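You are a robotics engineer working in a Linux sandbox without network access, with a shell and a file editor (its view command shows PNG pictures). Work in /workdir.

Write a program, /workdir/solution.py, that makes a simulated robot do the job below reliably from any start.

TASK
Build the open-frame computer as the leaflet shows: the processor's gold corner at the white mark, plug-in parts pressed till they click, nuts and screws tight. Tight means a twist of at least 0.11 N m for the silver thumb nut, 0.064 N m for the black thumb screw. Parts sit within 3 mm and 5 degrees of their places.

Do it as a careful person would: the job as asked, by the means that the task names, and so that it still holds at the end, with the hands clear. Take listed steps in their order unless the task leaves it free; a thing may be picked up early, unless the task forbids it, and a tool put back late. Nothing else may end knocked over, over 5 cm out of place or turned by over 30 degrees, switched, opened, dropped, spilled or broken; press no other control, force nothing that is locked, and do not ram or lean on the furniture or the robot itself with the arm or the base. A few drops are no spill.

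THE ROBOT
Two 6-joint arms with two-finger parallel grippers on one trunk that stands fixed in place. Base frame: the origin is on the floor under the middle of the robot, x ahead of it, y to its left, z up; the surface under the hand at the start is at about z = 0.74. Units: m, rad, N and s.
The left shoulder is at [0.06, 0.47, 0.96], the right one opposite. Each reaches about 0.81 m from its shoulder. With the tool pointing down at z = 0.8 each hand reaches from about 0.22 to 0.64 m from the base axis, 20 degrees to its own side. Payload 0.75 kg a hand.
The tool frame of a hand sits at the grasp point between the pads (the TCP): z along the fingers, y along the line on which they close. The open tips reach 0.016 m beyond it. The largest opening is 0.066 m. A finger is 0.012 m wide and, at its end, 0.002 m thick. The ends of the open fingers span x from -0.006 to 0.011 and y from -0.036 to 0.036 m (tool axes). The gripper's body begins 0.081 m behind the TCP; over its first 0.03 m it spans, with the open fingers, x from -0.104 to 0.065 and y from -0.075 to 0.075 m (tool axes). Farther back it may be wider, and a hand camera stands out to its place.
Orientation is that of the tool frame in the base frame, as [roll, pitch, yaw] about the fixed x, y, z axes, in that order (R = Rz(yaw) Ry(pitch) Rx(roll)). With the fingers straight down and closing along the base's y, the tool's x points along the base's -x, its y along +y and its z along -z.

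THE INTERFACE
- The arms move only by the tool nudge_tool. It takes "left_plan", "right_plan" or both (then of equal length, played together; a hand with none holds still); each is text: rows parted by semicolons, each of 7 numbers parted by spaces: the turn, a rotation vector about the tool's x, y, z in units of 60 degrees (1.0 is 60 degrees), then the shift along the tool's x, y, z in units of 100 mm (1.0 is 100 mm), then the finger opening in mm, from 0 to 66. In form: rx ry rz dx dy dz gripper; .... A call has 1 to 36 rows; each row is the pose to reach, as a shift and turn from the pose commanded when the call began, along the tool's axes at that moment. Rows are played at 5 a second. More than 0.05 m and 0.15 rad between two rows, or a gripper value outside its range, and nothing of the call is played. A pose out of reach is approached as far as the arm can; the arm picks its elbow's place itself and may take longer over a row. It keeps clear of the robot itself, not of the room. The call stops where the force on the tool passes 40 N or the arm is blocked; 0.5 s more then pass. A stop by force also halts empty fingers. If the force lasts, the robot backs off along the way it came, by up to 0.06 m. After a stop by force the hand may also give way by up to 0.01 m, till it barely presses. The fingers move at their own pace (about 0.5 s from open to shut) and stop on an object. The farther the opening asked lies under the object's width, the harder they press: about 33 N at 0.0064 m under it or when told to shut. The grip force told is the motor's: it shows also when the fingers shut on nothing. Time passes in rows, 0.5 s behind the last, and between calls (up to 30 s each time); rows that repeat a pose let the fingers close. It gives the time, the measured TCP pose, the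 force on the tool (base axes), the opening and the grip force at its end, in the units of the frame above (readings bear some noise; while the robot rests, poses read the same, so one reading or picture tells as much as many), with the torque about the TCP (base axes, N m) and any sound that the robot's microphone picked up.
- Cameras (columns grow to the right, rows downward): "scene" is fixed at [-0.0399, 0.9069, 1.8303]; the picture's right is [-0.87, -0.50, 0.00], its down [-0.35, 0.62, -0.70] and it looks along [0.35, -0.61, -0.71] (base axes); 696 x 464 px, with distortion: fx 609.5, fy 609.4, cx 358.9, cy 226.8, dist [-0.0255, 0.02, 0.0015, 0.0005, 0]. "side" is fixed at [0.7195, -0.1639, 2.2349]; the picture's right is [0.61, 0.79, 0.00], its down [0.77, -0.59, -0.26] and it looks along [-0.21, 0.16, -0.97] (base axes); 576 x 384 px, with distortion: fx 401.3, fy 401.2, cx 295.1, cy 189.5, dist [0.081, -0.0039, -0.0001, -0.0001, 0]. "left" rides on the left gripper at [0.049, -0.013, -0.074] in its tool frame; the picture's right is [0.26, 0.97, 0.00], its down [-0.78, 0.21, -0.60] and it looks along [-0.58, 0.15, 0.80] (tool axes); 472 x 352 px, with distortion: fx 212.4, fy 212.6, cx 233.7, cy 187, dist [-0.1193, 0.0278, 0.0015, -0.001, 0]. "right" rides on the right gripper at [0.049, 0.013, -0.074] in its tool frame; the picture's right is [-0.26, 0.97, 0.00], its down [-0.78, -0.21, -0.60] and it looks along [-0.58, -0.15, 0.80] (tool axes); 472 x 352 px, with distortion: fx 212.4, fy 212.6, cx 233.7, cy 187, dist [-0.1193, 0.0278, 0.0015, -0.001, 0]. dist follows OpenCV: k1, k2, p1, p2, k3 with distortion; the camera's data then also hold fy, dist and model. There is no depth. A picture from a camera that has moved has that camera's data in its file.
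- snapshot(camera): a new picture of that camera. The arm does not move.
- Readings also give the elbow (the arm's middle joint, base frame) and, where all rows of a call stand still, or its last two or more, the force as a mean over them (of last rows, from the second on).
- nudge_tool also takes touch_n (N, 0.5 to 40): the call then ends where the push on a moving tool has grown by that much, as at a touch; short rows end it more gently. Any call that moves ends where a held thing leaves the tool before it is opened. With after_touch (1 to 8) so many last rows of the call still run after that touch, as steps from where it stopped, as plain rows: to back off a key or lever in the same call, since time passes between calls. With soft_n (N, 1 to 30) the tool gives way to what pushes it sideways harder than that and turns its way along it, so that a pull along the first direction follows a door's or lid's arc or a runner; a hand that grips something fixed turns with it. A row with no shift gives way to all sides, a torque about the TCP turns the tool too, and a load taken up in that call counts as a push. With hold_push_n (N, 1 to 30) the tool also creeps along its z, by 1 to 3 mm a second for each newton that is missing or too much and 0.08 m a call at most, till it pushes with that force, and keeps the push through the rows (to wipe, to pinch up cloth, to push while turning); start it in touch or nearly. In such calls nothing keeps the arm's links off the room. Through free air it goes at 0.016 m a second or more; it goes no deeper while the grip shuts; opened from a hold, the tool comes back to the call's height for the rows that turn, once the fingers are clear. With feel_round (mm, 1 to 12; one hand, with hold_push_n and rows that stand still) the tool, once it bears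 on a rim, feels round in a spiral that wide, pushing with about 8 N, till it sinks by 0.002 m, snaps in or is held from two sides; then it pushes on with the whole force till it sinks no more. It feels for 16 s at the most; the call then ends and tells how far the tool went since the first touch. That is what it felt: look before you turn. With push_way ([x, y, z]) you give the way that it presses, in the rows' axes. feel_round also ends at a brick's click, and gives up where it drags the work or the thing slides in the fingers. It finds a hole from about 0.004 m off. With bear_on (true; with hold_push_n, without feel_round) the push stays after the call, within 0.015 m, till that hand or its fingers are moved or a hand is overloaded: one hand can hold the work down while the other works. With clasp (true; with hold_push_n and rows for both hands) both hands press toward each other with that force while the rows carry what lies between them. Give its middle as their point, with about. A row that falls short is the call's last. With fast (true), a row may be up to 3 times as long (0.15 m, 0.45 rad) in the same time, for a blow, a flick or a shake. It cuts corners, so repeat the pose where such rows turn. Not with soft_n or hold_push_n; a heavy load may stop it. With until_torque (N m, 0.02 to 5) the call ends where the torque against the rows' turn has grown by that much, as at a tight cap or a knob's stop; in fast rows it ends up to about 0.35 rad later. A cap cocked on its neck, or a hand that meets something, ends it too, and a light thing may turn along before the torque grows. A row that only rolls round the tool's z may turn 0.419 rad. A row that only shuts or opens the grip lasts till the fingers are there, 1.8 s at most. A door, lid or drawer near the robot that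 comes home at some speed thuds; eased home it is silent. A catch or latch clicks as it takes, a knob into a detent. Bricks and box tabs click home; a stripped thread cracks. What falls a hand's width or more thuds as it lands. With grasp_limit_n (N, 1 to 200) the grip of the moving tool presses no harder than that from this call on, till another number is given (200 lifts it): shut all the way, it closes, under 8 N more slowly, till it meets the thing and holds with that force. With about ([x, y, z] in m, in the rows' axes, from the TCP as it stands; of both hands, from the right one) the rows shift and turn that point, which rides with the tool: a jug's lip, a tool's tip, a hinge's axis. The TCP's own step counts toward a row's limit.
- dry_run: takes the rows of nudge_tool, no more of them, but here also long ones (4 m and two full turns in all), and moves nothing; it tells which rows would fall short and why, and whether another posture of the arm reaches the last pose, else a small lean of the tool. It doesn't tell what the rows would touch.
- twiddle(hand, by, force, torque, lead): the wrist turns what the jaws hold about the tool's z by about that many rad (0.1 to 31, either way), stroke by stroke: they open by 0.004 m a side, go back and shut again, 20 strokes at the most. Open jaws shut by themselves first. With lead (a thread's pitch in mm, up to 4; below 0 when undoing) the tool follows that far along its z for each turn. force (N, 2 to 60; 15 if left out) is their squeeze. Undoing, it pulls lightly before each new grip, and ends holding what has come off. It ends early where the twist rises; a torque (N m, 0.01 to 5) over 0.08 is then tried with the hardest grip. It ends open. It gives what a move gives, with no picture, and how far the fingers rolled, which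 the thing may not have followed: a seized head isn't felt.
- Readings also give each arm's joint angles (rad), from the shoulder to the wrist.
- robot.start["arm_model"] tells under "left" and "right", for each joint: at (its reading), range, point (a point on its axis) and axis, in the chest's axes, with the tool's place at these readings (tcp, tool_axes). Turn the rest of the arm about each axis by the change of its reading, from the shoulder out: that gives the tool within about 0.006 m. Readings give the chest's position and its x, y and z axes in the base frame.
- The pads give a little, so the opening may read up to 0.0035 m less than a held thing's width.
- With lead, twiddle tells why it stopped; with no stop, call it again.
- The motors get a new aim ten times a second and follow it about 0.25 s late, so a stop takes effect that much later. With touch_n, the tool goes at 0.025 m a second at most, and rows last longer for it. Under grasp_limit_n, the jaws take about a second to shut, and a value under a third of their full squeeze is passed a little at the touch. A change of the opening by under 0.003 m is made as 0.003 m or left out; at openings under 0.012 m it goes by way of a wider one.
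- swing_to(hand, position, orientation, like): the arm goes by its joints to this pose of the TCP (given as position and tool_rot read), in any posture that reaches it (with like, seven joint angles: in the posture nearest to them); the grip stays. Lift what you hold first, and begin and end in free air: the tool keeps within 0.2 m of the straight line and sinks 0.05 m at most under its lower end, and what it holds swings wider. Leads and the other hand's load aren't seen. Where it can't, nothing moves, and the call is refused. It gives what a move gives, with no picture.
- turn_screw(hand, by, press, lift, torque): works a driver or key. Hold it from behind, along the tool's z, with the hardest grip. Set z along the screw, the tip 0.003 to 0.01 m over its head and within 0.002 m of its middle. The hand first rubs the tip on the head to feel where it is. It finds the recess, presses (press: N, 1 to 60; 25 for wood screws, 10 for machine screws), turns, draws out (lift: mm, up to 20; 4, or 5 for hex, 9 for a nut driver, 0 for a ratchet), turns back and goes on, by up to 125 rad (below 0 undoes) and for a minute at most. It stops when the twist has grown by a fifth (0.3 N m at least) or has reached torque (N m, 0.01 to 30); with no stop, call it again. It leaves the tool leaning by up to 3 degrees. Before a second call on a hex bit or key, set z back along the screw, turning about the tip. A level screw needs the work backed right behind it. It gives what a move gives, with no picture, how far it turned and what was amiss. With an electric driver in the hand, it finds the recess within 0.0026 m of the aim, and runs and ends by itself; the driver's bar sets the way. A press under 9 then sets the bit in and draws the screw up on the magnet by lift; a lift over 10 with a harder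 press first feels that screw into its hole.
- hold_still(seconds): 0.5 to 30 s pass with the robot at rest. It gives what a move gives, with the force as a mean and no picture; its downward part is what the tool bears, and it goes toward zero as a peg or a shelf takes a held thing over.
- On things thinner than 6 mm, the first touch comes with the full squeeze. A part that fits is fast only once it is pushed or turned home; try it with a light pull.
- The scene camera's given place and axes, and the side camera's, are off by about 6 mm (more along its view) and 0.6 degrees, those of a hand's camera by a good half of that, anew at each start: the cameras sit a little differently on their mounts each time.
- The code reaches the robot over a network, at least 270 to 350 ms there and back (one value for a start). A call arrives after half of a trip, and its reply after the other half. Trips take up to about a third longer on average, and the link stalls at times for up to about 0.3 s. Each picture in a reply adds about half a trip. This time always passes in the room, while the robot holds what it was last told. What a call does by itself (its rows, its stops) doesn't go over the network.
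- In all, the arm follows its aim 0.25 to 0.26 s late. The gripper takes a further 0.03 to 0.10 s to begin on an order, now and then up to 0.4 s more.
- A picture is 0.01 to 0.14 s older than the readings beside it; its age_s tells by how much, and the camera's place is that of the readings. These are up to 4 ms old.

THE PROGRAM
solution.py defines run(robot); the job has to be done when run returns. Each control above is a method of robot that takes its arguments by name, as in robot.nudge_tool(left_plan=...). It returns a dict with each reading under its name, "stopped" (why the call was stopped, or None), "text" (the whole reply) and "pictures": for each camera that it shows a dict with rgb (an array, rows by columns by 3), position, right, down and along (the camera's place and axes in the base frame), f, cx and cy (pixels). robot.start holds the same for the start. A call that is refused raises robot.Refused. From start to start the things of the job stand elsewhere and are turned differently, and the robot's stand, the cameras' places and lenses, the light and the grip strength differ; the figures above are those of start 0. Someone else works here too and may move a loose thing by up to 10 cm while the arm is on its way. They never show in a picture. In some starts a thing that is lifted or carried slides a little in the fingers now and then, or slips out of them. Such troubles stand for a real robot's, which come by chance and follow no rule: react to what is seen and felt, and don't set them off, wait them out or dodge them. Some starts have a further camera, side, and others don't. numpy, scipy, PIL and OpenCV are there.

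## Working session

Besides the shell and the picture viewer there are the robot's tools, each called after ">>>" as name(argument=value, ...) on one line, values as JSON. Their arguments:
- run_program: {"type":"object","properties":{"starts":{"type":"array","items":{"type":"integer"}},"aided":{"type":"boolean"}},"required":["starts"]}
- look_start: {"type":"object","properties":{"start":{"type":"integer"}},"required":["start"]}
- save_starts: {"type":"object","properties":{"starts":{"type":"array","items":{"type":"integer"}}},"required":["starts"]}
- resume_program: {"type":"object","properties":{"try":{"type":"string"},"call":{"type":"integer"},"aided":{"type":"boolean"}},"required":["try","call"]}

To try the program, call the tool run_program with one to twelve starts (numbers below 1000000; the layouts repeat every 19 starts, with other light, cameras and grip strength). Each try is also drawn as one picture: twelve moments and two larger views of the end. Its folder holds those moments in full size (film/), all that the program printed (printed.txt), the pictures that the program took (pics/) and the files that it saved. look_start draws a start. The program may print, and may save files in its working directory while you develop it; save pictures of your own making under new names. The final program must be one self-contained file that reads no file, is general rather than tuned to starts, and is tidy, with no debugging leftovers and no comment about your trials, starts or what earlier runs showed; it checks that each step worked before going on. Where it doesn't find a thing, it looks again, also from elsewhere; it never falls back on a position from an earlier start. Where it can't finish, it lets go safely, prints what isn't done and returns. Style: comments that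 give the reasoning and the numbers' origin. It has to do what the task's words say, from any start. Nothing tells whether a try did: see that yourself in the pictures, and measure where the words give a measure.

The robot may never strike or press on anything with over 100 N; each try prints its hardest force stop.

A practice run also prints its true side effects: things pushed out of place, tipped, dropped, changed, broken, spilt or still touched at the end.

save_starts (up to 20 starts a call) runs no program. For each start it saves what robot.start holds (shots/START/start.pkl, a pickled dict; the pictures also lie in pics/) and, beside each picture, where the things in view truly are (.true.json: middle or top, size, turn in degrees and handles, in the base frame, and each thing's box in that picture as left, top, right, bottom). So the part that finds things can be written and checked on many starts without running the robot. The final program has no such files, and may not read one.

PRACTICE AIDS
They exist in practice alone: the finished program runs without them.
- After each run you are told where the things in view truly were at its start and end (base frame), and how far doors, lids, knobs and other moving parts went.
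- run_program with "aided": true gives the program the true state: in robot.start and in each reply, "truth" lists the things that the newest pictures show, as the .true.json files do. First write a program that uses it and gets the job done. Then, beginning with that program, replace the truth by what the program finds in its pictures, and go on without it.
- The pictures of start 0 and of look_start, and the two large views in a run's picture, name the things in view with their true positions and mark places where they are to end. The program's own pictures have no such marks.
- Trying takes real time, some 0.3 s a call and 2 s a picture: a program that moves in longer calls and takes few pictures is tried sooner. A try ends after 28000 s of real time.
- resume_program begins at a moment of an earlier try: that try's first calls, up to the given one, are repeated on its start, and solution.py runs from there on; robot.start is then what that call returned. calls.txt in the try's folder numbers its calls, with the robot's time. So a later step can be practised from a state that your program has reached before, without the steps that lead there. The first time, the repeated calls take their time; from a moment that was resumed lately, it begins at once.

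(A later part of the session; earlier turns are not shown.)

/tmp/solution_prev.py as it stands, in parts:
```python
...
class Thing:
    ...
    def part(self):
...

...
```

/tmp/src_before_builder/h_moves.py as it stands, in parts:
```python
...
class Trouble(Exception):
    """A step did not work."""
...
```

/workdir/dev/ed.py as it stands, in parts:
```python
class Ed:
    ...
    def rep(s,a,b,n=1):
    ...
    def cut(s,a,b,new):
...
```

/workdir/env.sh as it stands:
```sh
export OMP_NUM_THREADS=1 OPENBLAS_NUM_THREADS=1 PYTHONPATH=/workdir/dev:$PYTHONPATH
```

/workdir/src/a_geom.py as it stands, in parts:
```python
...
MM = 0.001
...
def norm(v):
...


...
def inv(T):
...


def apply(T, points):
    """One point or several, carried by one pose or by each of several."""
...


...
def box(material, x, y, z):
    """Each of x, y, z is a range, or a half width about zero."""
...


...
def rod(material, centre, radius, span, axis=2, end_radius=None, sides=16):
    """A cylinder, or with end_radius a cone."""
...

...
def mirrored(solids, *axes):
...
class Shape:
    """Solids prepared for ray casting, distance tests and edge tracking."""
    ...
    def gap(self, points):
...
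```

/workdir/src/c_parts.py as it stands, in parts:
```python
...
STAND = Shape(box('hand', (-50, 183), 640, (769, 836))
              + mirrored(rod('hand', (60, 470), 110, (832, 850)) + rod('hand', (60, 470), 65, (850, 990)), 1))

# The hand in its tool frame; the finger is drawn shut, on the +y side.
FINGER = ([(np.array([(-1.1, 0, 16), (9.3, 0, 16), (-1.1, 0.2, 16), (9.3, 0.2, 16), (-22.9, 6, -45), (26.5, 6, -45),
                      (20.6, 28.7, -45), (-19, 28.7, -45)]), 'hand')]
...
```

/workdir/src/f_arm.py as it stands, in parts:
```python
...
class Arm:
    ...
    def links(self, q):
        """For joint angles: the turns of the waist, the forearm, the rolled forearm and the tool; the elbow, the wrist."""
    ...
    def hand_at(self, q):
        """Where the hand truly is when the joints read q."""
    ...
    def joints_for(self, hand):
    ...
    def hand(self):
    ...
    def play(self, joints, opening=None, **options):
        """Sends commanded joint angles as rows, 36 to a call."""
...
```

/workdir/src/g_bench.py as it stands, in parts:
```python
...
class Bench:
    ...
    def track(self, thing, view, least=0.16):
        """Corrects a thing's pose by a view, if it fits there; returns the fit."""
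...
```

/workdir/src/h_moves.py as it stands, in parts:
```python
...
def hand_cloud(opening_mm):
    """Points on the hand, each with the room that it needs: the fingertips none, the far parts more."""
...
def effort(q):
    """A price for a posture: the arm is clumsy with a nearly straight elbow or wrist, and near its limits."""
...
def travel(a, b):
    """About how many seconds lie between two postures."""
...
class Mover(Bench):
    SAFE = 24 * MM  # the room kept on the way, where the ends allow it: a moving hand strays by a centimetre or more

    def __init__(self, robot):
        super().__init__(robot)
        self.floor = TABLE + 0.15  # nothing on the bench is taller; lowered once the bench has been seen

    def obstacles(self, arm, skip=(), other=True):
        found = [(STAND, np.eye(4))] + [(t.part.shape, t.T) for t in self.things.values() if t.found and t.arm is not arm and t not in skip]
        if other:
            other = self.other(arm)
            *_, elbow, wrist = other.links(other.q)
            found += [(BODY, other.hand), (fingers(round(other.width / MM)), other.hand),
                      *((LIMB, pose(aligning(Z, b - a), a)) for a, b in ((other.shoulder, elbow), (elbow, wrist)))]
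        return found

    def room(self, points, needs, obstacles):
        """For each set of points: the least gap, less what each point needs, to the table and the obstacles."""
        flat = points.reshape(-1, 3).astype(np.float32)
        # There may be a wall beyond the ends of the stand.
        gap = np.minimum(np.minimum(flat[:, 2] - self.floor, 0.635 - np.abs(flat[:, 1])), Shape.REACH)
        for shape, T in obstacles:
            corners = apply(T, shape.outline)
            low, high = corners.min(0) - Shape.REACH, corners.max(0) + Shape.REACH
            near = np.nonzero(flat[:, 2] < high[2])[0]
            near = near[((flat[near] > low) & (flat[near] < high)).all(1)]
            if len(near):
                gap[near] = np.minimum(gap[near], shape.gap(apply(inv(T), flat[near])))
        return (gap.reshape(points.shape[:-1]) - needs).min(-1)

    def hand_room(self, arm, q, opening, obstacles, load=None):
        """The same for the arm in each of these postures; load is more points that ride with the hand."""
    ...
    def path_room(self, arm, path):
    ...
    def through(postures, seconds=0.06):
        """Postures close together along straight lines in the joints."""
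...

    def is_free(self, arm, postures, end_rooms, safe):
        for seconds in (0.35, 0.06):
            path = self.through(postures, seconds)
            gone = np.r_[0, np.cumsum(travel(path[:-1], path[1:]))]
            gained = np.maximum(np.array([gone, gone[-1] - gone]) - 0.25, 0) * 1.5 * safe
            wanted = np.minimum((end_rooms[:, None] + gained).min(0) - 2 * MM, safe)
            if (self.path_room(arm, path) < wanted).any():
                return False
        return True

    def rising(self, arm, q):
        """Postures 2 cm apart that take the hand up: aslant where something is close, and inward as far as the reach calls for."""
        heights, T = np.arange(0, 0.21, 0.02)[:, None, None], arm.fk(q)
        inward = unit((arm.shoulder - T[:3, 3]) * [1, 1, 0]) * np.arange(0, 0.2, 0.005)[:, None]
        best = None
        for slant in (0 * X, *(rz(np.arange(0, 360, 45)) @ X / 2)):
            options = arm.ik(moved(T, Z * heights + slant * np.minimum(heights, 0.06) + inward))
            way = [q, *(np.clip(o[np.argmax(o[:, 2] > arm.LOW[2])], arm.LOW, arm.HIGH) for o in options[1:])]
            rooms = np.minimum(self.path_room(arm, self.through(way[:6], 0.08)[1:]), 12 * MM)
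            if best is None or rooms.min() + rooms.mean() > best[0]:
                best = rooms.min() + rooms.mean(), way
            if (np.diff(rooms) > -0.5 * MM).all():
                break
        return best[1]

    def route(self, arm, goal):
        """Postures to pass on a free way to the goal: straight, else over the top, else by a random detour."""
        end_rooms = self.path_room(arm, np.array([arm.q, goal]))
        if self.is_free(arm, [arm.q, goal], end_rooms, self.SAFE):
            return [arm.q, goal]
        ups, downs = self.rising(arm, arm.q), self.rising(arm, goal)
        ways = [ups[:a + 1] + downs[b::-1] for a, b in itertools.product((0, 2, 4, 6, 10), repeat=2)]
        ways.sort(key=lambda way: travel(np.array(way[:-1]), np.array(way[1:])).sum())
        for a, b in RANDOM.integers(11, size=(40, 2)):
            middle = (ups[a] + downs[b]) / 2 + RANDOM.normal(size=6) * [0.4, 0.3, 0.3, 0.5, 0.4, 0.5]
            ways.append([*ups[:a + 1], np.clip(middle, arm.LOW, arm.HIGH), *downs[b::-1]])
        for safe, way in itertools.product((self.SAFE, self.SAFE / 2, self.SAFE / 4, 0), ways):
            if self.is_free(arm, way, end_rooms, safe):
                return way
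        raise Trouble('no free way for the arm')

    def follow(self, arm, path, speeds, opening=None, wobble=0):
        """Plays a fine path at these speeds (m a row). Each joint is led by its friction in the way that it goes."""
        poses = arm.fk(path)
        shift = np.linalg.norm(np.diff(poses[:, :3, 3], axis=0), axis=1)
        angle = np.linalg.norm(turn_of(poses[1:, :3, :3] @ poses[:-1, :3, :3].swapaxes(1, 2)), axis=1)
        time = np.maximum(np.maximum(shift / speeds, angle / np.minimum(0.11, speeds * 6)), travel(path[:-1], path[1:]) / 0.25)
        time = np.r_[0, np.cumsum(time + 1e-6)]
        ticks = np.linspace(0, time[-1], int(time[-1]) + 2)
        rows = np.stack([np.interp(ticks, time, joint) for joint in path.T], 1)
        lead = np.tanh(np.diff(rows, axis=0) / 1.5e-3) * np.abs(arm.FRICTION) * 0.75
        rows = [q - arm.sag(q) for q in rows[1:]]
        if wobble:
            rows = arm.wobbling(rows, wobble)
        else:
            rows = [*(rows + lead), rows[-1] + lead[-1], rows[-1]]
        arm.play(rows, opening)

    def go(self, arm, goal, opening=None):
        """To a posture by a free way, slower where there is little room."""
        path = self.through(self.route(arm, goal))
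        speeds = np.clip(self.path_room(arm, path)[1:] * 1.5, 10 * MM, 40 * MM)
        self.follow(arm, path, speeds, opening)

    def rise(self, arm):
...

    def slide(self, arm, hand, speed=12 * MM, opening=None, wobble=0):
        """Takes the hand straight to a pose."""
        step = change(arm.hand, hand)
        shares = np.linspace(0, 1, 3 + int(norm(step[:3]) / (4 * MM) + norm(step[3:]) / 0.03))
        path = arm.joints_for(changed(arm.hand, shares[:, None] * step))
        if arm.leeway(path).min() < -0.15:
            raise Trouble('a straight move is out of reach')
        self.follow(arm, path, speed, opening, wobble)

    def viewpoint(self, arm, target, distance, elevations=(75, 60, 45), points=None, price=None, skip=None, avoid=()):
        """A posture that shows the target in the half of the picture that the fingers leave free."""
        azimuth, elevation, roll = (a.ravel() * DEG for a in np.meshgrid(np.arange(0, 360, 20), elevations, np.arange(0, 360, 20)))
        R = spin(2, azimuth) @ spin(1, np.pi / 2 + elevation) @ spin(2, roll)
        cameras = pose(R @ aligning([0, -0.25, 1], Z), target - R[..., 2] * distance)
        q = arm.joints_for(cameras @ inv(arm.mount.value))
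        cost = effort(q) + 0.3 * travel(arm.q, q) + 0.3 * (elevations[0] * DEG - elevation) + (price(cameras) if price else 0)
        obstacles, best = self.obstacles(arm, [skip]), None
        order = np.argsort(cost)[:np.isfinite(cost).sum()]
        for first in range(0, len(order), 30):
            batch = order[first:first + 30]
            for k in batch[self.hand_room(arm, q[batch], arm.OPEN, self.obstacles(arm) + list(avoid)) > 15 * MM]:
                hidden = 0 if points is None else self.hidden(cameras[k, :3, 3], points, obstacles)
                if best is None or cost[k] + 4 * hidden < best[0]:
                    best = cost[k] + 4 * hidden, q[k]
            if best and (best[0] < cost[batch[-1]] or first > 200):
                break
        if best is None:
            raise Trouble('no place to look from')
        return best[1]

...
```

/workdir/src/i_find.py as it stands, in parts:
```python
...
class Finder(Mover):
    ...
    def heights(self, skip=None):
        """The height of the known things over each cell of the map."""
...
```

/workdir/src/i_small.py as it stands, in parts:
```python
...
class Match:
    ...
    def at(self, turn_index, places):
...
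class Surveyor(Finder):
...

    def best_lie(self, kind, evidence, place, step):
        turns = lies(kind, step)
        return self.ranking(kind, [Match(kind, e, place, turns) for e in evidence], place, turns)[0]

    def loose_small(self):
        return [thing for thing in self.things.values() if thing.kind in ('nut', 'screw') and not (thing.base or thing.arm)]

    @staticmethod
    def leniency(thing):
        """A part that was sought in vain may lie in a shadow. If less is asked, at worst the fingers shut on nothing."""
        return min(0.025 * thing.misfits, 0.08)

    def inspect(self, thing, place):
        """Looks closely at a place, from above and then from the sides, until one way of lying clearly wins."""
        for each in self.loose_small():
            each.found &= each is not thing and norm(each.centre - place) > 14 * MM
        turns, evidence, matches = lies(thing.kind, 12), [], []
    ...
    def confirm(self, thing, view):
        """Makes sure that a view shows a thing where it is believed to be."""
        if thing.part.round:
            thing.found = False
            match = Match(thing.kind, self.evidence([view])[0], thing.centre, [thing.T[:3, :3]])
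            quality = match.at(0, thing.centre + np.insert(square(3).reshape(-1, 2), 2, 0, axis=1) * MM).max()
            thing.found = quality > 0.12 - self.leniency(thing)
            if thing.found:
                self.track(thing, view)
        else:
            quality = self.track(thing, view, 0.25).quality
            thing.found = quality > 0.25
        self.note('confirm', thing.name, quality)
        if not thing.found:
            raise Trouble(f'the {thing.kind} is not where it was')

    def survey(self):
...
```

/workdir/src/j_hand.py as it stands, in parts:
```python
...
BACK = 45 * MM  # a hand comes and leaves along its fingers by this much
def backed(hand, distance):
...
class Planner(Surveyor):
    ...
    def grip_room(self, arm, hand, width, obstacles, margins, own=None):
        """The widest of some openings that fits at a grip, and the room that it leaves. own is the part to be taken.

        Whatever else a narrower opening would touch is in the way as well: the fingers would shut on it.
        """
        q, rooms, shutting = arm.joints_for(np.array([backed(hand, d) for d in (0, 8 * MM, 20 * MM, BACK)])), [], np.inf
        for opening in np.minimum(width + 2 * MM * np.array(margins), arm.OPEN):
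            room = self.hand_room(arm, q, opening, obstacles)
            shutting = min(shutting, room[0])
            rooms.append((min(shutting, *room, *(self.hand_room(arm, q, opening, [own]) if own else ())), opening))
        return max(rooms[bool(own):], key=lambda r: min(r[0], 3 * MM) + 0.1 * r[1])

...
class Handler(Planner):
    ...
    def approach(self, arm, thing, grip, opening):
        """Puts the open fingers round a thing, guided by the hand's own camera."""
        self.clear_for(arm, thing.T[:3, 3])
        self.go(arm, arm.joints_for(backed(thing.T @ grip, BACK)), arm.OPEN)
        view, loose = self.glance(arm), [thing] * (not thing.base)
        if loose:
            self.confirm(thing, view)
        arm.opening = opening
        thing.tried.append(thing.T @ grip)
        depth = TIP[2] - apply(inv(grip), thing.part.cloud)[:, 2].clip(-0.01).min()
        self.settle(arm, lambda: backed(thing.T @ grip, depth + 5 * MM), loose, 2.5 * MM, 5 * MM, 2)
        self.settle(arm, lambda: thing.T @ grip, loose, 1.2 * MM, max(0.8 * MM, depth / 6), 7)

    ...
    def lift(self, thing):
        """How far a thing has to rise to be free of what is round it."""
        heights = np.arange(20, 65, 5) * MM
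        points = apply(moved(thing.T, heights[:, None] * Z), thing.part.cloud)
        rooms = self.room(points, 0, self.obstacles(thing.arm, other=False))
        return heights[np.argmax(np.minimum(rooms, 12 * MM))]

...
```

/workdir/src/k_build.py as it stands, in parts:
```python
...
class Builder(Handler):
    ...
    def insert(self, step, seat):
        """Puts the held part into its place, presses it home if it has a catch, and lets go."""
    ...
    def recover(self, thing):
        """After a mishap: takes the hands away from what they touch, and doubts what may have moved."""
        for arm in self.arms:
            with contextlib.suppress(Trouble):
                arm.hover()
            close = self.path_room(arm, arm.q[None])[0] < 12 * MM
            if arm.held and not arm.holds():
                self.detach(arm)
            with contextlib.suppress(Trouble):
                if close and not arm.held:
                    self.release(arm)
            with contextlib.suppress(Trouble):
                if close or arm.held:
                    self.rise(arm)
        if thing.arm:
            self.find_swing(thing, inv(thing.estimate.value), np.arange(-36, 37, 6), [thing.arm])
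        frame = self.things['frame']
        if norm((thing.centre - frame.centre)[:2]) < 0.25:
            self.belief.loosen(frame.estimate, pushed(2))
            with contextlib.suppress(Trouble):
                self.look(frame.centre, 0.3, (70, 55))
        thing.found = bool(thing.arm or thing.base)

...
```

```bash
cd /workdir; . ./env.sh; cat dev/top.py; cat dev/why.py; cat src/a_geom.py | sed -n 1,295p
```

```text
"""top.py layout:step ... : height maps, with the spots for that part"""
from dry import *
import cv2
ims=[]
for a in sys.argv[1:]:
    n,name=a.split(':'); name=name.replace('_',' '); B=Dry(int(n))
    for st in S.STEPS:
        if st.name==name: break
        B.put_on(B.things[st.name],B.things[st.base],st.seat,S.spread(1,1))
    th=B.things[name]; H=B.heights(); im=cv2.applyColorMap(np.uint8(np.clip(np.sqrt(H/.13),0,1)*255),cv2.COLORMAP_TURBO)
    im=cv2.resize(im,None,fx=2,fy=2,interpolation=cv2.INTER_NEAREST)
    sp=B.spots(th) if th.part.stands else []
    for T in sp:
        i,j=S.MAP.cells(S.apply(T,th.part.centre)); cv2.circle(im,(int(2*j),int(2*i)),1,(255,255,255) if abs(T[2,2])>.9 else (0,255,0),-1)
    for arm in B.arms:
        i,j=(arm.shoulder[:2]-S.MAP.LOW)/.003; cv2.circle(im,(int(2*j),int(2*i)),400,(200,200,200),1)
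    im=np.ascontiguousarray(im[30:480,50:-50][::-1,::-1]); cv2.putText(im,f'{a} spots {len(sp)}',(5,16),0,.6,(255,255,255),1); ims.append(im)
while len(ims)%2: ims.append(ims[0]*0)
cv2.imwrite('/tmp/a.png',np.vstack([np.hstack(ims[i:i+2]) for i in range(0,len(ims),2)]))
"""why.py layout:name ... : best first grips and what limits their room"""
from dry import *
np.set_printoptions(suppress=True,precision=2,linewidth=200)
for a in sys.argv[1:]:
    n,name=a.split(':'); name=name.replace('_',' '); B=Dry(int(n))
    for st in S.STEPS:
        if st.name==name: break
        B.put_on(B.things[st.name],B.things[st.base],st.seat,S.spread(1,1))
    th=B.things[name]; print('==',a,th.centre.round(3),'up',th.T[2,:3],'yaw x',th.T[:2,0],'z',th.T[:2,2], 'low', (S.apply(th.T,th.part.cloud)[:,2].min()*1e3).round(1))
    res=[]
    if th.part.round:
        x,y,z=th.T[:3,2]; th.estimate.value=S.pose(S.spin(2,np.arctan2(y,x))@S.spin(1,np.arccos(np.clip(z,-1,1))),th.T[:3,3])
    names={id(t.part.shape):k for k,t in B.things.items()}
    for arm in B.arms:
        H=th.T@np.array([g.hand for g in th.part.grips]); c=B.reach_costs(arm,H); obs=B.obstacles(arm,[th],other=False)
        print(arm.side,'reachable',np.isfinite(c).sum(),'of',len(c))
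        for k in np.nonzero(np.isfinite(c))[0]:
            g=th.part.grips[k]; room,op=B.grip_room(arm,H[k],g.width,obs,(0,3,5,7,10),(th.part.shape,th.T)); res.append((room,arm,k,c[k]+g.price,op,H[k],obs))
    for room,arm,k,c,op,h,obs in sorted(res,key=lambda r:-r[0])[:3]:
        g=th.part.grips[k]; per=sorted((float(round(1e3*B.grip_room(arm,h,op,[o],[0])[0],1)),names.get(id(o[0]),'stand')) for o in obs)[:2]
        print('  %s k%d room %.1f cost %.1f open %.0f'%(arm.side,k,room*1e3,c,op*1e3),h[:3,2],(S.apply(g.hand,S.TIP)*1e3).round(),per,'none',round(1e3*B.grip_room(arm,h,op,[],[0])[0],1))
import collections
import contextlib
import functools
import itertools
import re

import cv2
import numpy as np
from scipy.ndimage import gaussian_filter1d, grey_dilation, map_coordinates
from scipy.spatial import ConvexHull
from scipy.spatial.transform import Rotation

MM = 0.001
DEG = np.pi / 180
X, Y, Z = np.eye(3)
RANDOM = np.random.default_rng(0)
TABLE = 0.74


# ----------------------------------------------------------------------------------------------
# Poses: 4 x 4 matrices in metres. A small change of a pose is six numbers, a shift and a
# rotation vector, both in the parent's axes and about the pose's own origin.
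# ----------------------------------------------------------------------------------------------

def norm(v):
    return float(np.linalg.norm(v))


def unit(v):
    return np.asarray(v, float) / norm(v)


def turn(w):
    return Rotation.from_rotvec(np.array(w, float)).as_matrix()


def turn_of(R):
    return Rotation.from_matrix(R).as_rotvec()


def spin(axis, angle):
    """Rotation matrices about a coordinate axis, for one angle or an array of them."""
    R = np.zeros(np.shape(angle) + (3, 3))
    i, j = (axis + 1) % 3, (axis + 2) % 3
    R[..., axis, axis] = 1
    R[..., i, i] = R[..., j, j] = np.cos(angle)
    R[..., j, i], R[..., i, j] = np.sin(angle), -np.sin(angle)
    return R


def rx(degrees):
    return spin(0, degrees * DEG)


def ry(degrees):
    return spin(1, degrees * DEG)


def rz(degrees):
    return spin(2, degrees * DEG)


def pose(R=np.eye(3), p=(0, 0, 0)):
    T = np.zeros(np.broadcast_shapes(np.shape(R)[:-2], np.shape(p)[:-1]) + (4, 4))
    T[..., :3, :3], T[..., :3, 3], T[..., 3, 3] = R, p, 1
    return T


def at(x, y, z, R=np.eye(3)):
    """A pose whose place is given in millimetres."""
    return pose(R, np.array([x, y, z]) * MM)


def inv(T):
    back = T[..., :3, :3].swapaxes(-1, -2)
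    return pose(back, -(back @ T[..., :3, 3:])[..., 0])


def apply(T, points):
    """One point or several, carried by one pose or by each of several."""
    turned = np.asarray(points) @ T[..., :3, :3].swapaxes(-1, -2)
    return turned + (T[..., :3, 3] if np.ndim(points) == 1 else T[..., None, :3, 3])


def moved(T, shift):
    return pose(T[..., :3, :3], T[..., :3, 3] + shift)


def turned(T, w, centre):
    """The pose after a turn about a point."""
    return pose(turn(w), centre) @ moved(T, -np.asarray(centre))


def changed(T, d):
    return pose(turn(d[..., 3:]) @ T[..., :3, :3], T[..., :3, 3] + d[..., :3])


def change(A, B):
    """The change that takes pose A to pose B."""
    return np.r_[B[:3, 3] - A[:3, 3], turn_of(B[:3, :3] @ A[:3, :3].T)]


def lever(r):
    """Carries a small change to a point that lies r away on the same rigid body."""
    A = np.eye(6)
    A[:3, 3:] = [[0, r[2], -r[1]], [-r[2], 0, r[0]], [r[1], -r[0], 0]]
    return A


def both(R):
    return np.kron(np.eye(2), R)


def spread(shift, angle):
    """The covariance of a pose from standard deviations in mm and degrees (one or three each)."""
    return np.diag(np.r_[np.ones(3) * shift * MM, np.ones(3) * angle * DEG] ** 2)


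def angle_between(a, b):
    return float(np.arccos(np.clip(unit(a) @ unit(b), -1, 1)))


def aligning(a, b):
    """The smallest rotation that takes direction a to direction b."""
    return Rotation.align_vectors([b], [a])[0].as_matrix()


# ----------------------------------------------------------------------------------------------
# Shapes: every thing is a list of convex solids, each the hull of its corners (mm) and a material.
# ----------------------------------------------------------------------------------------------

def box(material, x, y, z):
    """Each of x, y, z is a range, or a half width about zero."""
    spans = [(-s, s) if np.isscalar(s) else s for s in (x, y, z)]
    return [(np.array(list(itertools.product(*spans)), float), material)]


def prism(material, outline, span, axis=2):
    """A convex outline in the other two axes, drawn out along one axis."""
    return [(np.array([np.insert(np.array(p, float), axis, h) for h in span for p in outline]), material)]


def rod(material, centre, radius, span, axis=2, end_radius=None, sides=16):
    """A cylinder, or with end_radius a cone."""
    a = (np.arange(sides) + 0.5) * 2 * np.pi / sides
    ring = np.c_[np.cos(a), np.sin(a)] / np.cos(np.pi / sides) ** 0.5
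    radii = radius, radius if end_radius is None else end_radius
    return [(np.vstack([np.insert(ring * r + centre, axis, h, axis=1) for r, h in zip(radii, span)]), material)]


def placed(solids, *shifts):
    return [(points + shift, material) for shift in shifts for points, material in solids]


def mirrored(solids, *axes):
    for axis in axes:
        solids = solids + [(points * np.where(np.arange(3) == axis, -1, 1), m) for points, m in solids]
    return solids


def fence(material, x, y, wall, z):
    """Four walls round a pocket of these half widths."""
    return mirrored(box(material, (x, x + wall), y + wall, z), 0) + mirrored(box(material, x, (y, y + wall), z), 1)


def thinned(points, spacing):
    return points[np.unique(np.floor(points / spacing + 0.37).astype(int), axis=0, return_index=True)[1]]


class Shape:
    """Solids prepared for ray casting, distance tests and edge tracking."""
    REACH, GRID = 30 * MM, 2.5 * MM  # of the table of distances

    def __init__(self, solids):
        self.solids, self.corners = solids, [points * MM for points, _ in solids]
        self.material = np.array([MATERIAL[m] for _, m in solids])
        self.points = np.vstack(self.corners)
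        self.low = np.array([c.min(0) for c in self.corners])
        self.high = np.array([c.max(0) for c in self.corners])
        self.centre = (self.low.min(0) + self.high.max(0)) / 2
        self.radius = norm(self.high.max(0) - self.centre)
        planes, edges, skin, first = [], [], [], 0
        for k, corners in enumerate(self.corners):
            hull = ConvexHull(corners)
            eq = hull.equations
            planes.append(eq[np.unique(eq.round(5), axis=0, return_index=True)[1]])
            for i, j in zip(*np.nonzero(hull.neighbors > np.arange(len(eq))[:, None])):
                other = hull.neighbors[i, j]
                if eq[i, :3] @ eq[other, :3] < 0.9999:
                    edges.append((*(np.delete(hull.simplices[i], j) + first), k, *eq[i, :3], *eq[other, :3]))
            skin += [(*corners[s].ravel(), *e[:3], k) for s, e in zip(hull.simplices, eq)]
            first += len(corners)
        most = max(len(p) for p in planes)
        self.planes = np.array([p[np.arange(most) % len(p)] for p in planes], np.float32)
        self.skin = np.array(skin)
        self.sample_edges(np.array(edges))

    def sample_edges(self, edges, step=1.5 * MM):
        """Points along the edges; the golden-ratio rank thins them evenly at any viewing distance."""
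        ends = edges[:, :2].astype(int)
        along = self.points[ends[:, 1]] - self.points[ends[:, 0]]
        length = np.linalg.norm(along, axis=1)
        count = np.clip(np.round(length / step), 1, 200).astype(int)
        e = np.repeat(np.arange(len(edges)), count)
        share = np.concatenate([(np.arange(n) + 0.5) / n for n in count])
        point = self.points[ends[e, 0]] + along[e] * share[:, None]
        bare = self.distance(point, MM) > -0.05 * MM
        e = e[bare]
        self.edge_ends, self.edge_share, self.edge_point = ends[e], share[bare], point[bare]
        self.edge_step = (along / count[:, None])[e]
        self.edge_faces = edges[e, 3:].reshape(-1, 2, 3)
        self.edge_solid = edges[e, 2].astype(int)
        self.edge_rank = np.arange(len(e)) * 0.618034 % 1

    def surface(self, count):
        """Random points of the outer surface: places, normals, materials and the area each stands for."""
        corners = self.skin[:, :9].reshape(-1, 3, 3)
        area = np.linalg.norm(np.cross(corners[:, 1] - corners[:, 0], corners[:, 2] - corners[:, 0]), axis=1) / 2
        k = np.searchsorted(np.cumsum(area), (np.arange(count) + 0.5) / count * area.sum())
        point = np.einsum('nk,nkd->nd', np.random.default_rng(1).dirichlet(np.ones(3), count), corners[k])
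        normal = self.skin[k, 9:12]
        bare = self.distance(point + normal * 0.1 * MM, MM) > 0
        return point[bare], normal[bare], self.material[self.skin[k[bare], 12].astype(int)], area.sum() / count

    def distance(self, points, reach):
        """How far each point is outside the shape (negative inside), up to reach."""
        result = np.full(len(points), reach)
        close = np.nonzero(((points > self.low.min(0) - reach) & (points < self.high.max(0) + reach)).all(1))[0]
        if len(close):
            p = points[close].astype(np.float32)
            near = np.ones((len(p), len(self.low)), bool)
            for a in range(3):
                near &= (p[:, a, None] > self.low[:, a] - reach) & (p[:, a, None] < self.high[:, a] + reach)
            i, k = np.nonzero(near)
            planes = self.planes[k]
            np.minimum.at(result, close[i], (np.einsum('nfd,nd->nf', planes[..., :3], p[i]) + planes[..., 3]).max(1))
        return result

    def field(self):
        """The same distances on a grid, for testing many poses at once."""
        low, high = self.low.min(0) - self.REACH, self.high.max(0) + self.REACH
        grid = max(self.GRID, self.radius / 100)
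        axes = [np.arange(a, b + grid, grid, dtype=np.float32) for a, b in zip(low, high)]
        field = np.full([len(a) for a in axes], self.REACH, np.float32)
        for planes, a, b in zip(self.planes, self.low - self.REACH, self.high + self.REACH):
            window = tuple(slice(*np.searchsorted(axes[k], [a[k], b[k]])) for k in range(3))
            x, y, z = np.ix_(*(axis[w] for axis, w in zip(axes, window)))
            outside = functools.reduce(np.maximum, (p[0] * x + p[1] * y + p[3] + p[2] * z
                                                    for p in np.unique(planes, axis=0)))
            np.minimum(field[window], outside, out=field[window])
        return field, low, grid

    def gap(self, points):
        field, low, grid = self.field
        cells = (points.reshape(-1, 3) - low) / grid
        return map_coordinates(field, cells.T, order=1, cval=self.REACH).reshape(points.shape[:-1])

    def outline(self):
        return self.points[ConvexHull(self.points).vertices]

    def samples(self):
        """Surface points as from surface, then 60 directions and which points each of them sees."""
        points, normals, materials, area = self.surface(150 if self.radius < 0.03 else 420)
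        k = np.arange(60) + 0.5
        ways = spin(2, k * 2.39996) @ spin(1, np.arccos(1 - k / 30)) @ Z
        visible = np.ones((len(ways), len(points)), bool)
        for row, eye in zip(visible, self.centre + ways * 5 * self.radius):
            hit, depth, *_ = self.cast(eye, points + normals * 0.3 * MM - eye)
            row[hit[depth < 1]] = False
        return points, normals, materials, area, ways, visible

    def cloud(self, spacing):
        """Points on the corners, edges and faces, about that far apart."""
        return thinned(np.vstack([self.points, self.edge_point, self.surface(4000)[0]]), spacing)

    def cast(self, eye, rays):
        """First hits of rays from one point: which rays hit, how far along, the solid and the normal."""
        rays = rays.astype(np.float32)
        with np.errstate(divide='ignore', invalid='ignore'):
            enter, leave = np.float32(0), np.float32(np.inf)
            for a in range(3):
                t0, t1 = ((end[:, a] - eye[a]).astype(np.float32) / rays[:, a, None] for end in (self.low, self.high))
                enter, leave = np.maximum(enter, np.minimum(t0, t1)), np.minimum(leave, np.maximum(t0, t1))
            i, k = np.nonzero(enter <= leave)
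            slope = np.einsum('nfd,nd->nf', self.planes[k, :, :3], rays[i])
            t = -(self.planes[..., :3] @ eye + self.planes[..., 3]).astype(np.float32)[k] / slope
        entries = np.where(slope < 0, t, -np.inf)
        enter, leave = entries.max(1), np.where(slope >= 0, t, np.inf).min(1)
        hits = np.nonzero((enter <= leave) & (enter > 0))[0]
        hits = hits[np.lexsort((enter[hits], i[hits]))]
        hits = hits[np.unique(i[hits], return_index=True)[1]]
        return i[hits], enter[hits], k[hits], self.planes[k[hits], entries[hits].argmax(1), :3]
```

```bash
cd /workdir; . ./env.sh; cd dev; timeout 250 python3 top.py 0:graphics_card 9:graphics_card 13:graphics_card 17:screw_1; timeout 200 python3 why.py 0:graphics_card 9:graphics_card 13:graphics_card 17:screw_1 17:screw_2
```

```text
== 0:graphics_card [ 0.6  -0.25  0.76] up [ 1.   -0.01  0.09] yaw x [ 0.09 -0.  ] z [-0.99  0.08] low 739.2
left reachable 0 of 364
right reachable 118 of 364
  right k175 room -0.7 cost 3.2 open 8 [ 0.25 -0.15 -0.96] [   4. -110.  103.] [(-0.7, 'right tray'), (11.6, 'cloth')] none 11.6
  right k145 room -0.8 cost 3.9 open 22 [ 0.31  0.44 -0.84] [   4. -107.  103.] [(-0.0, 'right tray'), (9.4, 'cloth')] none 9.4
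  right k158 room -0.8 cost 1.5 open 22 [-0.06  0.26 -0.96] [   4. -108.  105.] [(-0.3, 'right tray'), (12.0, 'cloth')] none 12.0
== 9:graphics_card [ 0.56 -0.28  0.76] up [ 1.    0.07 -0.  ] yaw x [0.07 0.02] z [ 0.33 -0.94] low 739.5
left reachable 0 of 364
right reachable 36 of 364
  right k348 room -2.3 cost 5.4 open 8 [ 0.28  0.46 -0.84] [   4. -117.  103.] [(1.0, 'cloth'), (1.0, 'cooler')] none 1.0
  right k186 room -2.7 cost 4.8 open 16 [ 0.17  0.43 -0.89] [   4. -111.  103.] [(0.4, 'cloth'), (0.4, 'cooler')] none 0.4
  right k340 room -4.1 cost 5.9 open 12 [ 0.4  -0.22 -0.89] [   4. -116.  107.] [(0.8, 'cloth'), (0.8, 'cooler')] none 0.8
== 13:graphics_card [ 0.59 -0.27  0.76] up [ 1.    0.01 -0.08] yaw x [0.08 0.  ] z [ 0.99 -0.06] low 739.8
left reachable 0 of 364
right reachable 20 of 364
  right k334 room -1.8 cost 5.2 open 22 [ 0.28  0.22 -0.94] [   4. -116.  107.] [(0.4, 'cloth'), (0.4, 'cooler')] none 0.4
  right k339 room -3.7 cost 5.2 open 22 [ 0.28  0.22 -0.94] [   4. -116.  107.] [(-0.6, 'cloth'), (-0.6, 'cooler')] none -0.6
  right k340 room -4.1 cost 5.1 open 12 [ 0.29  0.34 -0.9 ] [   4. -116.  107.] [(1.2, 'cloth'), (1.2, 'cooler')] none 1.2
== 17:screw_1 [ 0.23 -0.3   0.75] up [1. 0. 0.] yaw x [-0.  0.] z [ 0.5  -0.87] low 746.3
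left reachable 0 of 414
right reachable 137 of 414
  right k402 room 0.4 cost 1.5 open 10 [-0.07  0.11 -0.99] [4. 0. 2.] [(0.4, 'stand'), (2.0, 'right tray')] none 7.8
  right k408 room -0.2 cost 1.7 open 18 [-0.25  0.43 -0.87] [2. 0. 2.] [(-0.2, 'right tray'), (0.0, 'stand')] none 7.8
  right k403 room -0.3 cost 1.5 open 14 [-0.07  0.11 -0.99] [4. 0. 2.] [(-0.3, 'right tray'), (-0.3, 'stand')] none 7.3
== 17:screw_2 [ 0.23 -0.36  0.75] up [1. 0. 0.] yaw x [ 0. -0.] z [-0.74  0.67] low 746.3
left reachable 0 of 414
right reachable 128 of 414
  right k243 room 2.7 cost 1.5 open 24 [-0.53  0.47 -0.71] [ 0.  0. 17.] [(2.7, 'right tray'), (8.0, 'cloth')] none 8.0
  right k245 room 2.7 cost 2.0 open 24 [-0.45  0.41 -0.79] [ 0.  0. 16.] [(2.7, 'right tray'), (9.3, 'cloth')] none 9.3
  right k397 room 2.1 cost 1.3 open 24 [-0.19  0.17 -0.97] [4. 0. 2.] [(2.1, 'right tray'), (7.8, 'cloth')] none 7.8
```

View /tmp/a.png

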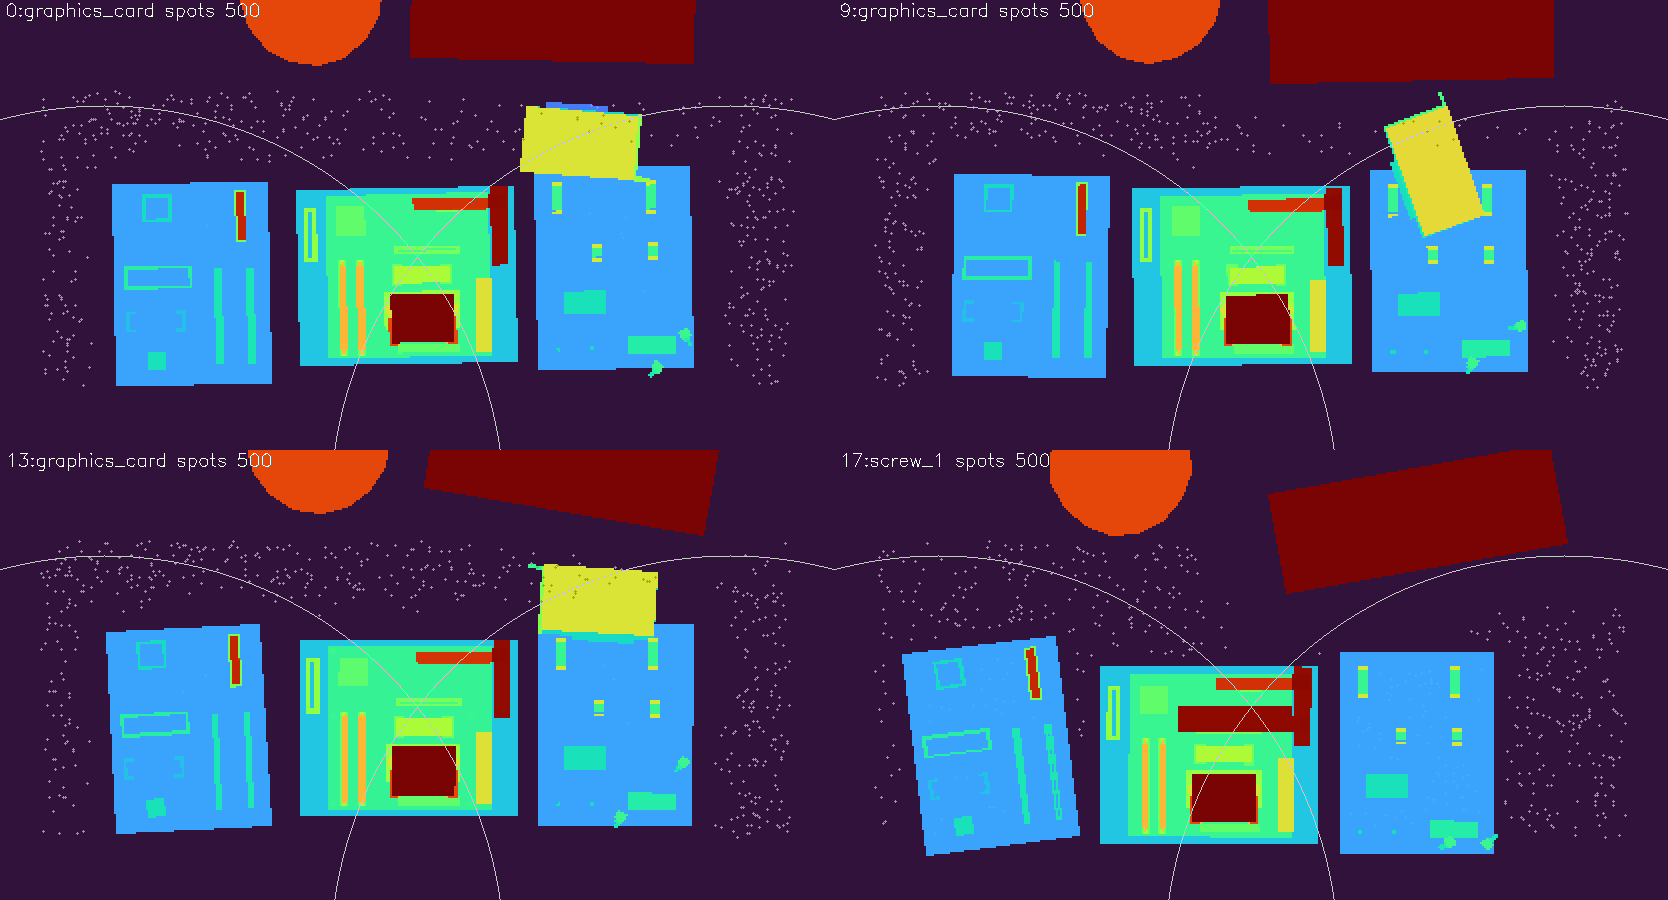

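```bash
cd /workdir; . ./env.sh; cp -r src dev/src_bak_029; cat dev/ed.py; grep -n "self.room(\|hand_room(\|path_room(" src/*.py
cat > /tmp/e1.py <<'EOF'
import sys; sys.path.insert(0,'/workdir/dev')
from ed import Ed
e=Ed('c_parts.py')
e.rep("""              + mirrored(rod('hand', (60, 470), 110, (832, 850)) + rod('hand', (60, 470), 65, (850, 990)), 1))
""","""              + mirrored(rod('hand', (60, 470), 110, (832, 850)) + rod('hand', (60, 470), 65, (850, 990)), 1))
# The robot will not bring a hand within some 20 mm of its beam.
KEEP_OFF = Shape(STAND.solids + box('hand', (-50, 201), 640, (769, 854)))
""")
e=Ed('h_moves.py')
e.rep("SAFE = 24 * MM ","SAFE = 20 * MM ")
e.rep("found = [(STAND, np.eye(4))]","found = [(KEEP_OFF, np.eye(4))]")
e.cut("    def room(self, points, needs, obstacles):","    @staticmethod\n    def through",'''    def rooms(self, points, needs, obstacles):
        """For the table, the walls and each obstacle: the least gap to each set of points, less what each point needs."""
        count, flat = points.shape[1], points.reshape(-1, 3).astype(np.float32)
        needs, rooms = np.broadcast_to(needs, count), np.full((len(obstacles) + 2, len(points)), Shape.REACH)
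        rooms[0] = (points[..., 2] - needs).min(1) - self.floor
        rooms[1] = 0.635 - (np.abs(points[..., 1]) + needs).max(1)  # There may be a wall beyond the ends of the stand.
        for room, (shape, T) in zip(rooms[2:], obstacles):
            corners = apply(T, shape.outline)
            low, high = corners.min(0) - Shape.REACH, corners.max(0) + Shape.REACH
            near = np.nonzero(flat[:, 2] < high[2])[0]
            near = near[((flat[near] > low) & (flat[near] < high)).all(1)]
            if len(near):
                np.minimum.at(room, near // count, shape.gap(apply(inv(T), flat[near])) - needs[near % count])
        return rooms

    def hand_rooms(self, arm, q, opening, obstacles, load=None):
        """The same for the arm in each of these postures; load is more points that ride with the hand."""
        points, needs = hand_cloud(round(opening / MM))
        if load is not None:
            points, needs = np.vstack([points, load]), np.r_[needs, np.zeros(len(load))]
        points = apply(arm.hand_at(q), points)
        *_, elbow, wrist = arm.links(q)
        forearm = elbow[:, None] + np.linspace(0.3, 1, 8)[:, None] * (wrist - elbow)[:, None]
        # The hand must also miss its own upper arm.
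        upper = (elbow - arm.shoulder)[:, None]
        offset = points[:, ::4] - arm.shoulder
        along = np.clip((offset * upper).sum(2, keepdims=True) / arm.UPPER ** 2, 0, 1)
        return np.vstack([np.minimum(self.rooms(points, needs, obstacles), self.rooms(forearm, 0, obstacles) * 3 - 60 * MM),
                          np.linalg.norm(offset - along * upper, axis=2).min(1) - 60 * MM])

    def path_rooms(self, arm, path):
        if arm.held:
            return self.hand_rooms(arm, path, arm.width, self.obstacles(arm), apply(arm.held.estimate.value, arm.held.part.cloud))
        return self.hand_rooms(arm, path, arm.opening, self.obstacles(arm))

''')
e.cut("    def is_free(self","    def rising",'''    def is_free(self, arm, postures, end_rooms, safe):
        """Near its ends a way may come as close to a thing as the end itself does."""
        for seconds in (0.35, 0.06):
            path = self.through(postures, seconds)
            gone = np.r_[0, np.cumsum(travel(path[:-1], path[1:]))]
            gained = np.maximum(np.array([gone, gone[-1] - gone]) - 0.25, 0) * 1.5 * safe
            wanted = np.minimum((end_rooms[..., None] + gained).min(1) - 2 * MM, safe)
            if (self.path_rooms(arm, path) < wanted).any():
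                return False
        return True

''')
e.rep("np.minimum(self.path_room(arm, self.through(way[:6], 0.08)[1:]), 12 * MM)","self.path_rooms(arm, self.through(way[:6], 0.08)[1:]).min(0, initial=12 * MM)")
e.rep("end_rooms = self.path_room(arm,","end_rooms = self.path_rooms(arm,")
e.rep('''        path = self.through(self.route(arm, goal))
        speeds = np.clip(self.path_room(arm, path)[1:] * 1.5, 10 * MM, 40 * MM)
        self.follow(arm, path, speeds, opening)
''','''        arm.opening = opening or arm.opening
        path = self.through(self.route(arm, goal))
        self.follow(arm, path, np.maximum(self.path_rooms(arm, path).min(0)[1:] * 1.5, 10 * MM))
''')
e.rep("def follow(self, arm, path, speeds, opening=None, wobble=0)","def follow(self, arm, path, speeds, wobble=0)")
e.rep("        arm.play(rows, opening)\n","        arm.play(rows)\n")
e.rep("def slide(self, arm, hand, speed=12 * MM, opening=None, wobble=0)","def slide(self, arm, hand, speed=12 * MM, wobble=0)")
e.rep("self.follow(arm, path, speed, opening, wobble)","self.follow(arm, path, speed, wobble)")
e.rep("self.hand_room(arm, q[batch], arm.OPEN, self.obstacles(arm) + list(avoid)) > 15 * MM","self.hand_rooms(arm, q[batch], arm.OPEN, self.obstacles(arm) + list(avoid)).min(0) > 15 * MM")
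e=Ed('j_hand.py')
e.rep("room = self.hand_room(arm, q, opening, obstacles)","room = self.hand_rooms(arm, q, opening, obstacles).min(0)")
e.rep("*(self.hand_room(arm, q, opening, [own]) if own else ())","*(self.hand_rooms(arm, q, opening, [own]).min(0) if own else ())")
e.rep('''        rooms = self.room(points, 0, self.obstacles(thing.arm, other=False))
        return heights[np.argmax(np.minimum(rooms, 12 * MM))]''','''        return heights[np.argmax(self.rooms(points, 0, self.obstacles(thing.arm, other=False)).min(0, initial=12 * MM))]''')
e.rep('''        self.go(arm, arm.joints_for(backed(thing.T @ grip, BACK)), arm.OPEN)
''','''        # For a deep grip the hand first goes to a place farther back, where it is clear of the thing.
        extra = np.arange(4) * 10 * MM
        q = arm.joints_for(np.array([backed(thing.T @ grip, BACK + distance) for distance in extra]))
        rooms = self.hand_rooms(arm, q, arm.OPEN, self.obstacles(arm)).min(0, initial=15 * MM)
        self.go(arm, q[np.argmin(np.minimum(effort(q), 9) + extra / (40 * MM) - rooms / (5 * MM))], arm.OPEN)
''')
e=Ed('k_build.py')
e.rep("self.path_room(arm, arm.q[None])[0] < 12 * MM","self.path_rooms(arm, arm.q[None]).min() < 12 * MM")
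e=Ed('i_small.py')
e.rep('''            quality = self.track(thing, view, 0.25).quality
            thing.found = quality > 0.25
''','''            least = 0.25 - 1.3 * self.leniency(thing)
            quality = self.track(thing, view, least).quality
            thing.found = quality > least
''')
e.rep('''        if not thing.found:
            raise Trouble(f'the {thing.kind} is not where it was')''','''        if not thing.found:
            thing.misfits += 1
            raise Trouble(f'the {thing.kind} is not where it was')''')
EOF
python3 /tmp/e1.py; grep -n "self.room(\|hand_room(\|path_room(\|slide(.*opening" src/*.py; head -30 dev/logs.py
```

```text
class Ed:
    def __init__(s,p): s.p=p if '/' in p else '/workdir/src/'+p; s.s=open(s.p).read()
    def rep(s,a,b,n=1):
        assert s.s.count(a)==n or (n==0 and a in s.s),(s.s.count(a),a); s.s=s.s.replace(a,b); return s.save()
    def cut(s,a,b,new):
        i=s.s.index(a); j=s.s.index(b,i) if b else len(s.s); s.s=s.s[:i]+new+s.s[j:]; return s.save()
    def save(s): open(s.p,'w').write(s.s); return s
src/h_moves.py:61:    def hand_room(self, arm, q, opening, obstacles, load=None):
src/h_moves.py:73:        return np.minimum.reduce([self.room(points, needs, obstacles), self.room(forearm, 0, obstacles) * 3 - 60 * MM,
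src/h_moves.py:76:    def path_room(self, arm, path):
src/h_moves.py:78:        return self.hand_room(arm, path, arm.width, self.obstacles(arm), load)
src/h_moves.py:92:            if (self.path_room(arm, path) < wanted).any():
src/h_moves.py:104:            rooms = np.minimum(self.path_room(arm, self.through(way[:6], 0.08)[1:]), 12 * MM)
src/h_moves.py:113:        end_rooms = self.path_room(arm, np.array([arm.q, goal]))
src/h_moves.py:147:        speeds = np.clip(self.path_room(arm, path)[1:] * 1.5, 10 * MM, 40 * MM)
src/h_moves.py:188:            for k in batch[self.hand_room(arm, q[batch], arm.OPEN, self.obstacles(arm) + list(avoid)) > 15 * MM]:
src/j_hand.py:38:            room = self.hand_room(arm, q, opening, obstacles)
src/j_hand.py:40:            rooms.append((min(shutting, *room, *(self.hand_room(arm, q, opening, [own]) if own else ())), opening))
src/j_hand.py:285:        rooms = self.room(points, 0, self.obstacles(thing.arm, other=False))
src/k_build.py:333:            close = self.path_room(arm, arm.q[None])[0] < 12 * MM
from replay import *
def folder(n): return glob.glob(f'/workdir/runs/011_start{n}')[0] if n==3 or n>=10 else f'/workdir/runs/010_start{n}'
def load(n):
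    B=S.Finder(Fake(n)); L=pickle.load(open(folder(n)+'/log.pkl','rb')); return B,L
def step(B,l):
    arm=B.arms[l['side']=='right']; o=B.arms[l['side']=='left']
    arm.take(reply(l)); return B.view(arm,l['pic'])
def err(A,B_,shape=None):
    c=np.zeros(3) if shape is None else shape.centre
    return np.r_[(S.apply(A,c)-S.apply(B_,c))*1e3,np.degrees(S.norm(S.turn_of(A[:3,:3]@B_[:3,:3].T)))]
def state(n,f="st"):
    B,L=load(n); V={l['side'][0]+l['tag']:step(B,l) for l in L}
    st,fd=pickle.load(open(f"/tmp/{f}{n}.pkl",'rb')); B.belief.restore(st)
    for k in fd: B.things[k].found=True
    return B,V
def zoom(v,p,names,half=.09,size=300):
    px,d=v.project(np.array(p)); r=half*v.f/d; sc=size/2/r
    im=overlay(v,names,3); c=(px+.5)*3
    M=np.array([[sc/3,0,size/2-c[0]*sc/3],[0,sc/3,size/2-c[1]*sc/3]])
    return cv2.warpAffine(im,M,(size,size),flags=cv2.INTER_AREA)[::-1,::-1]
```

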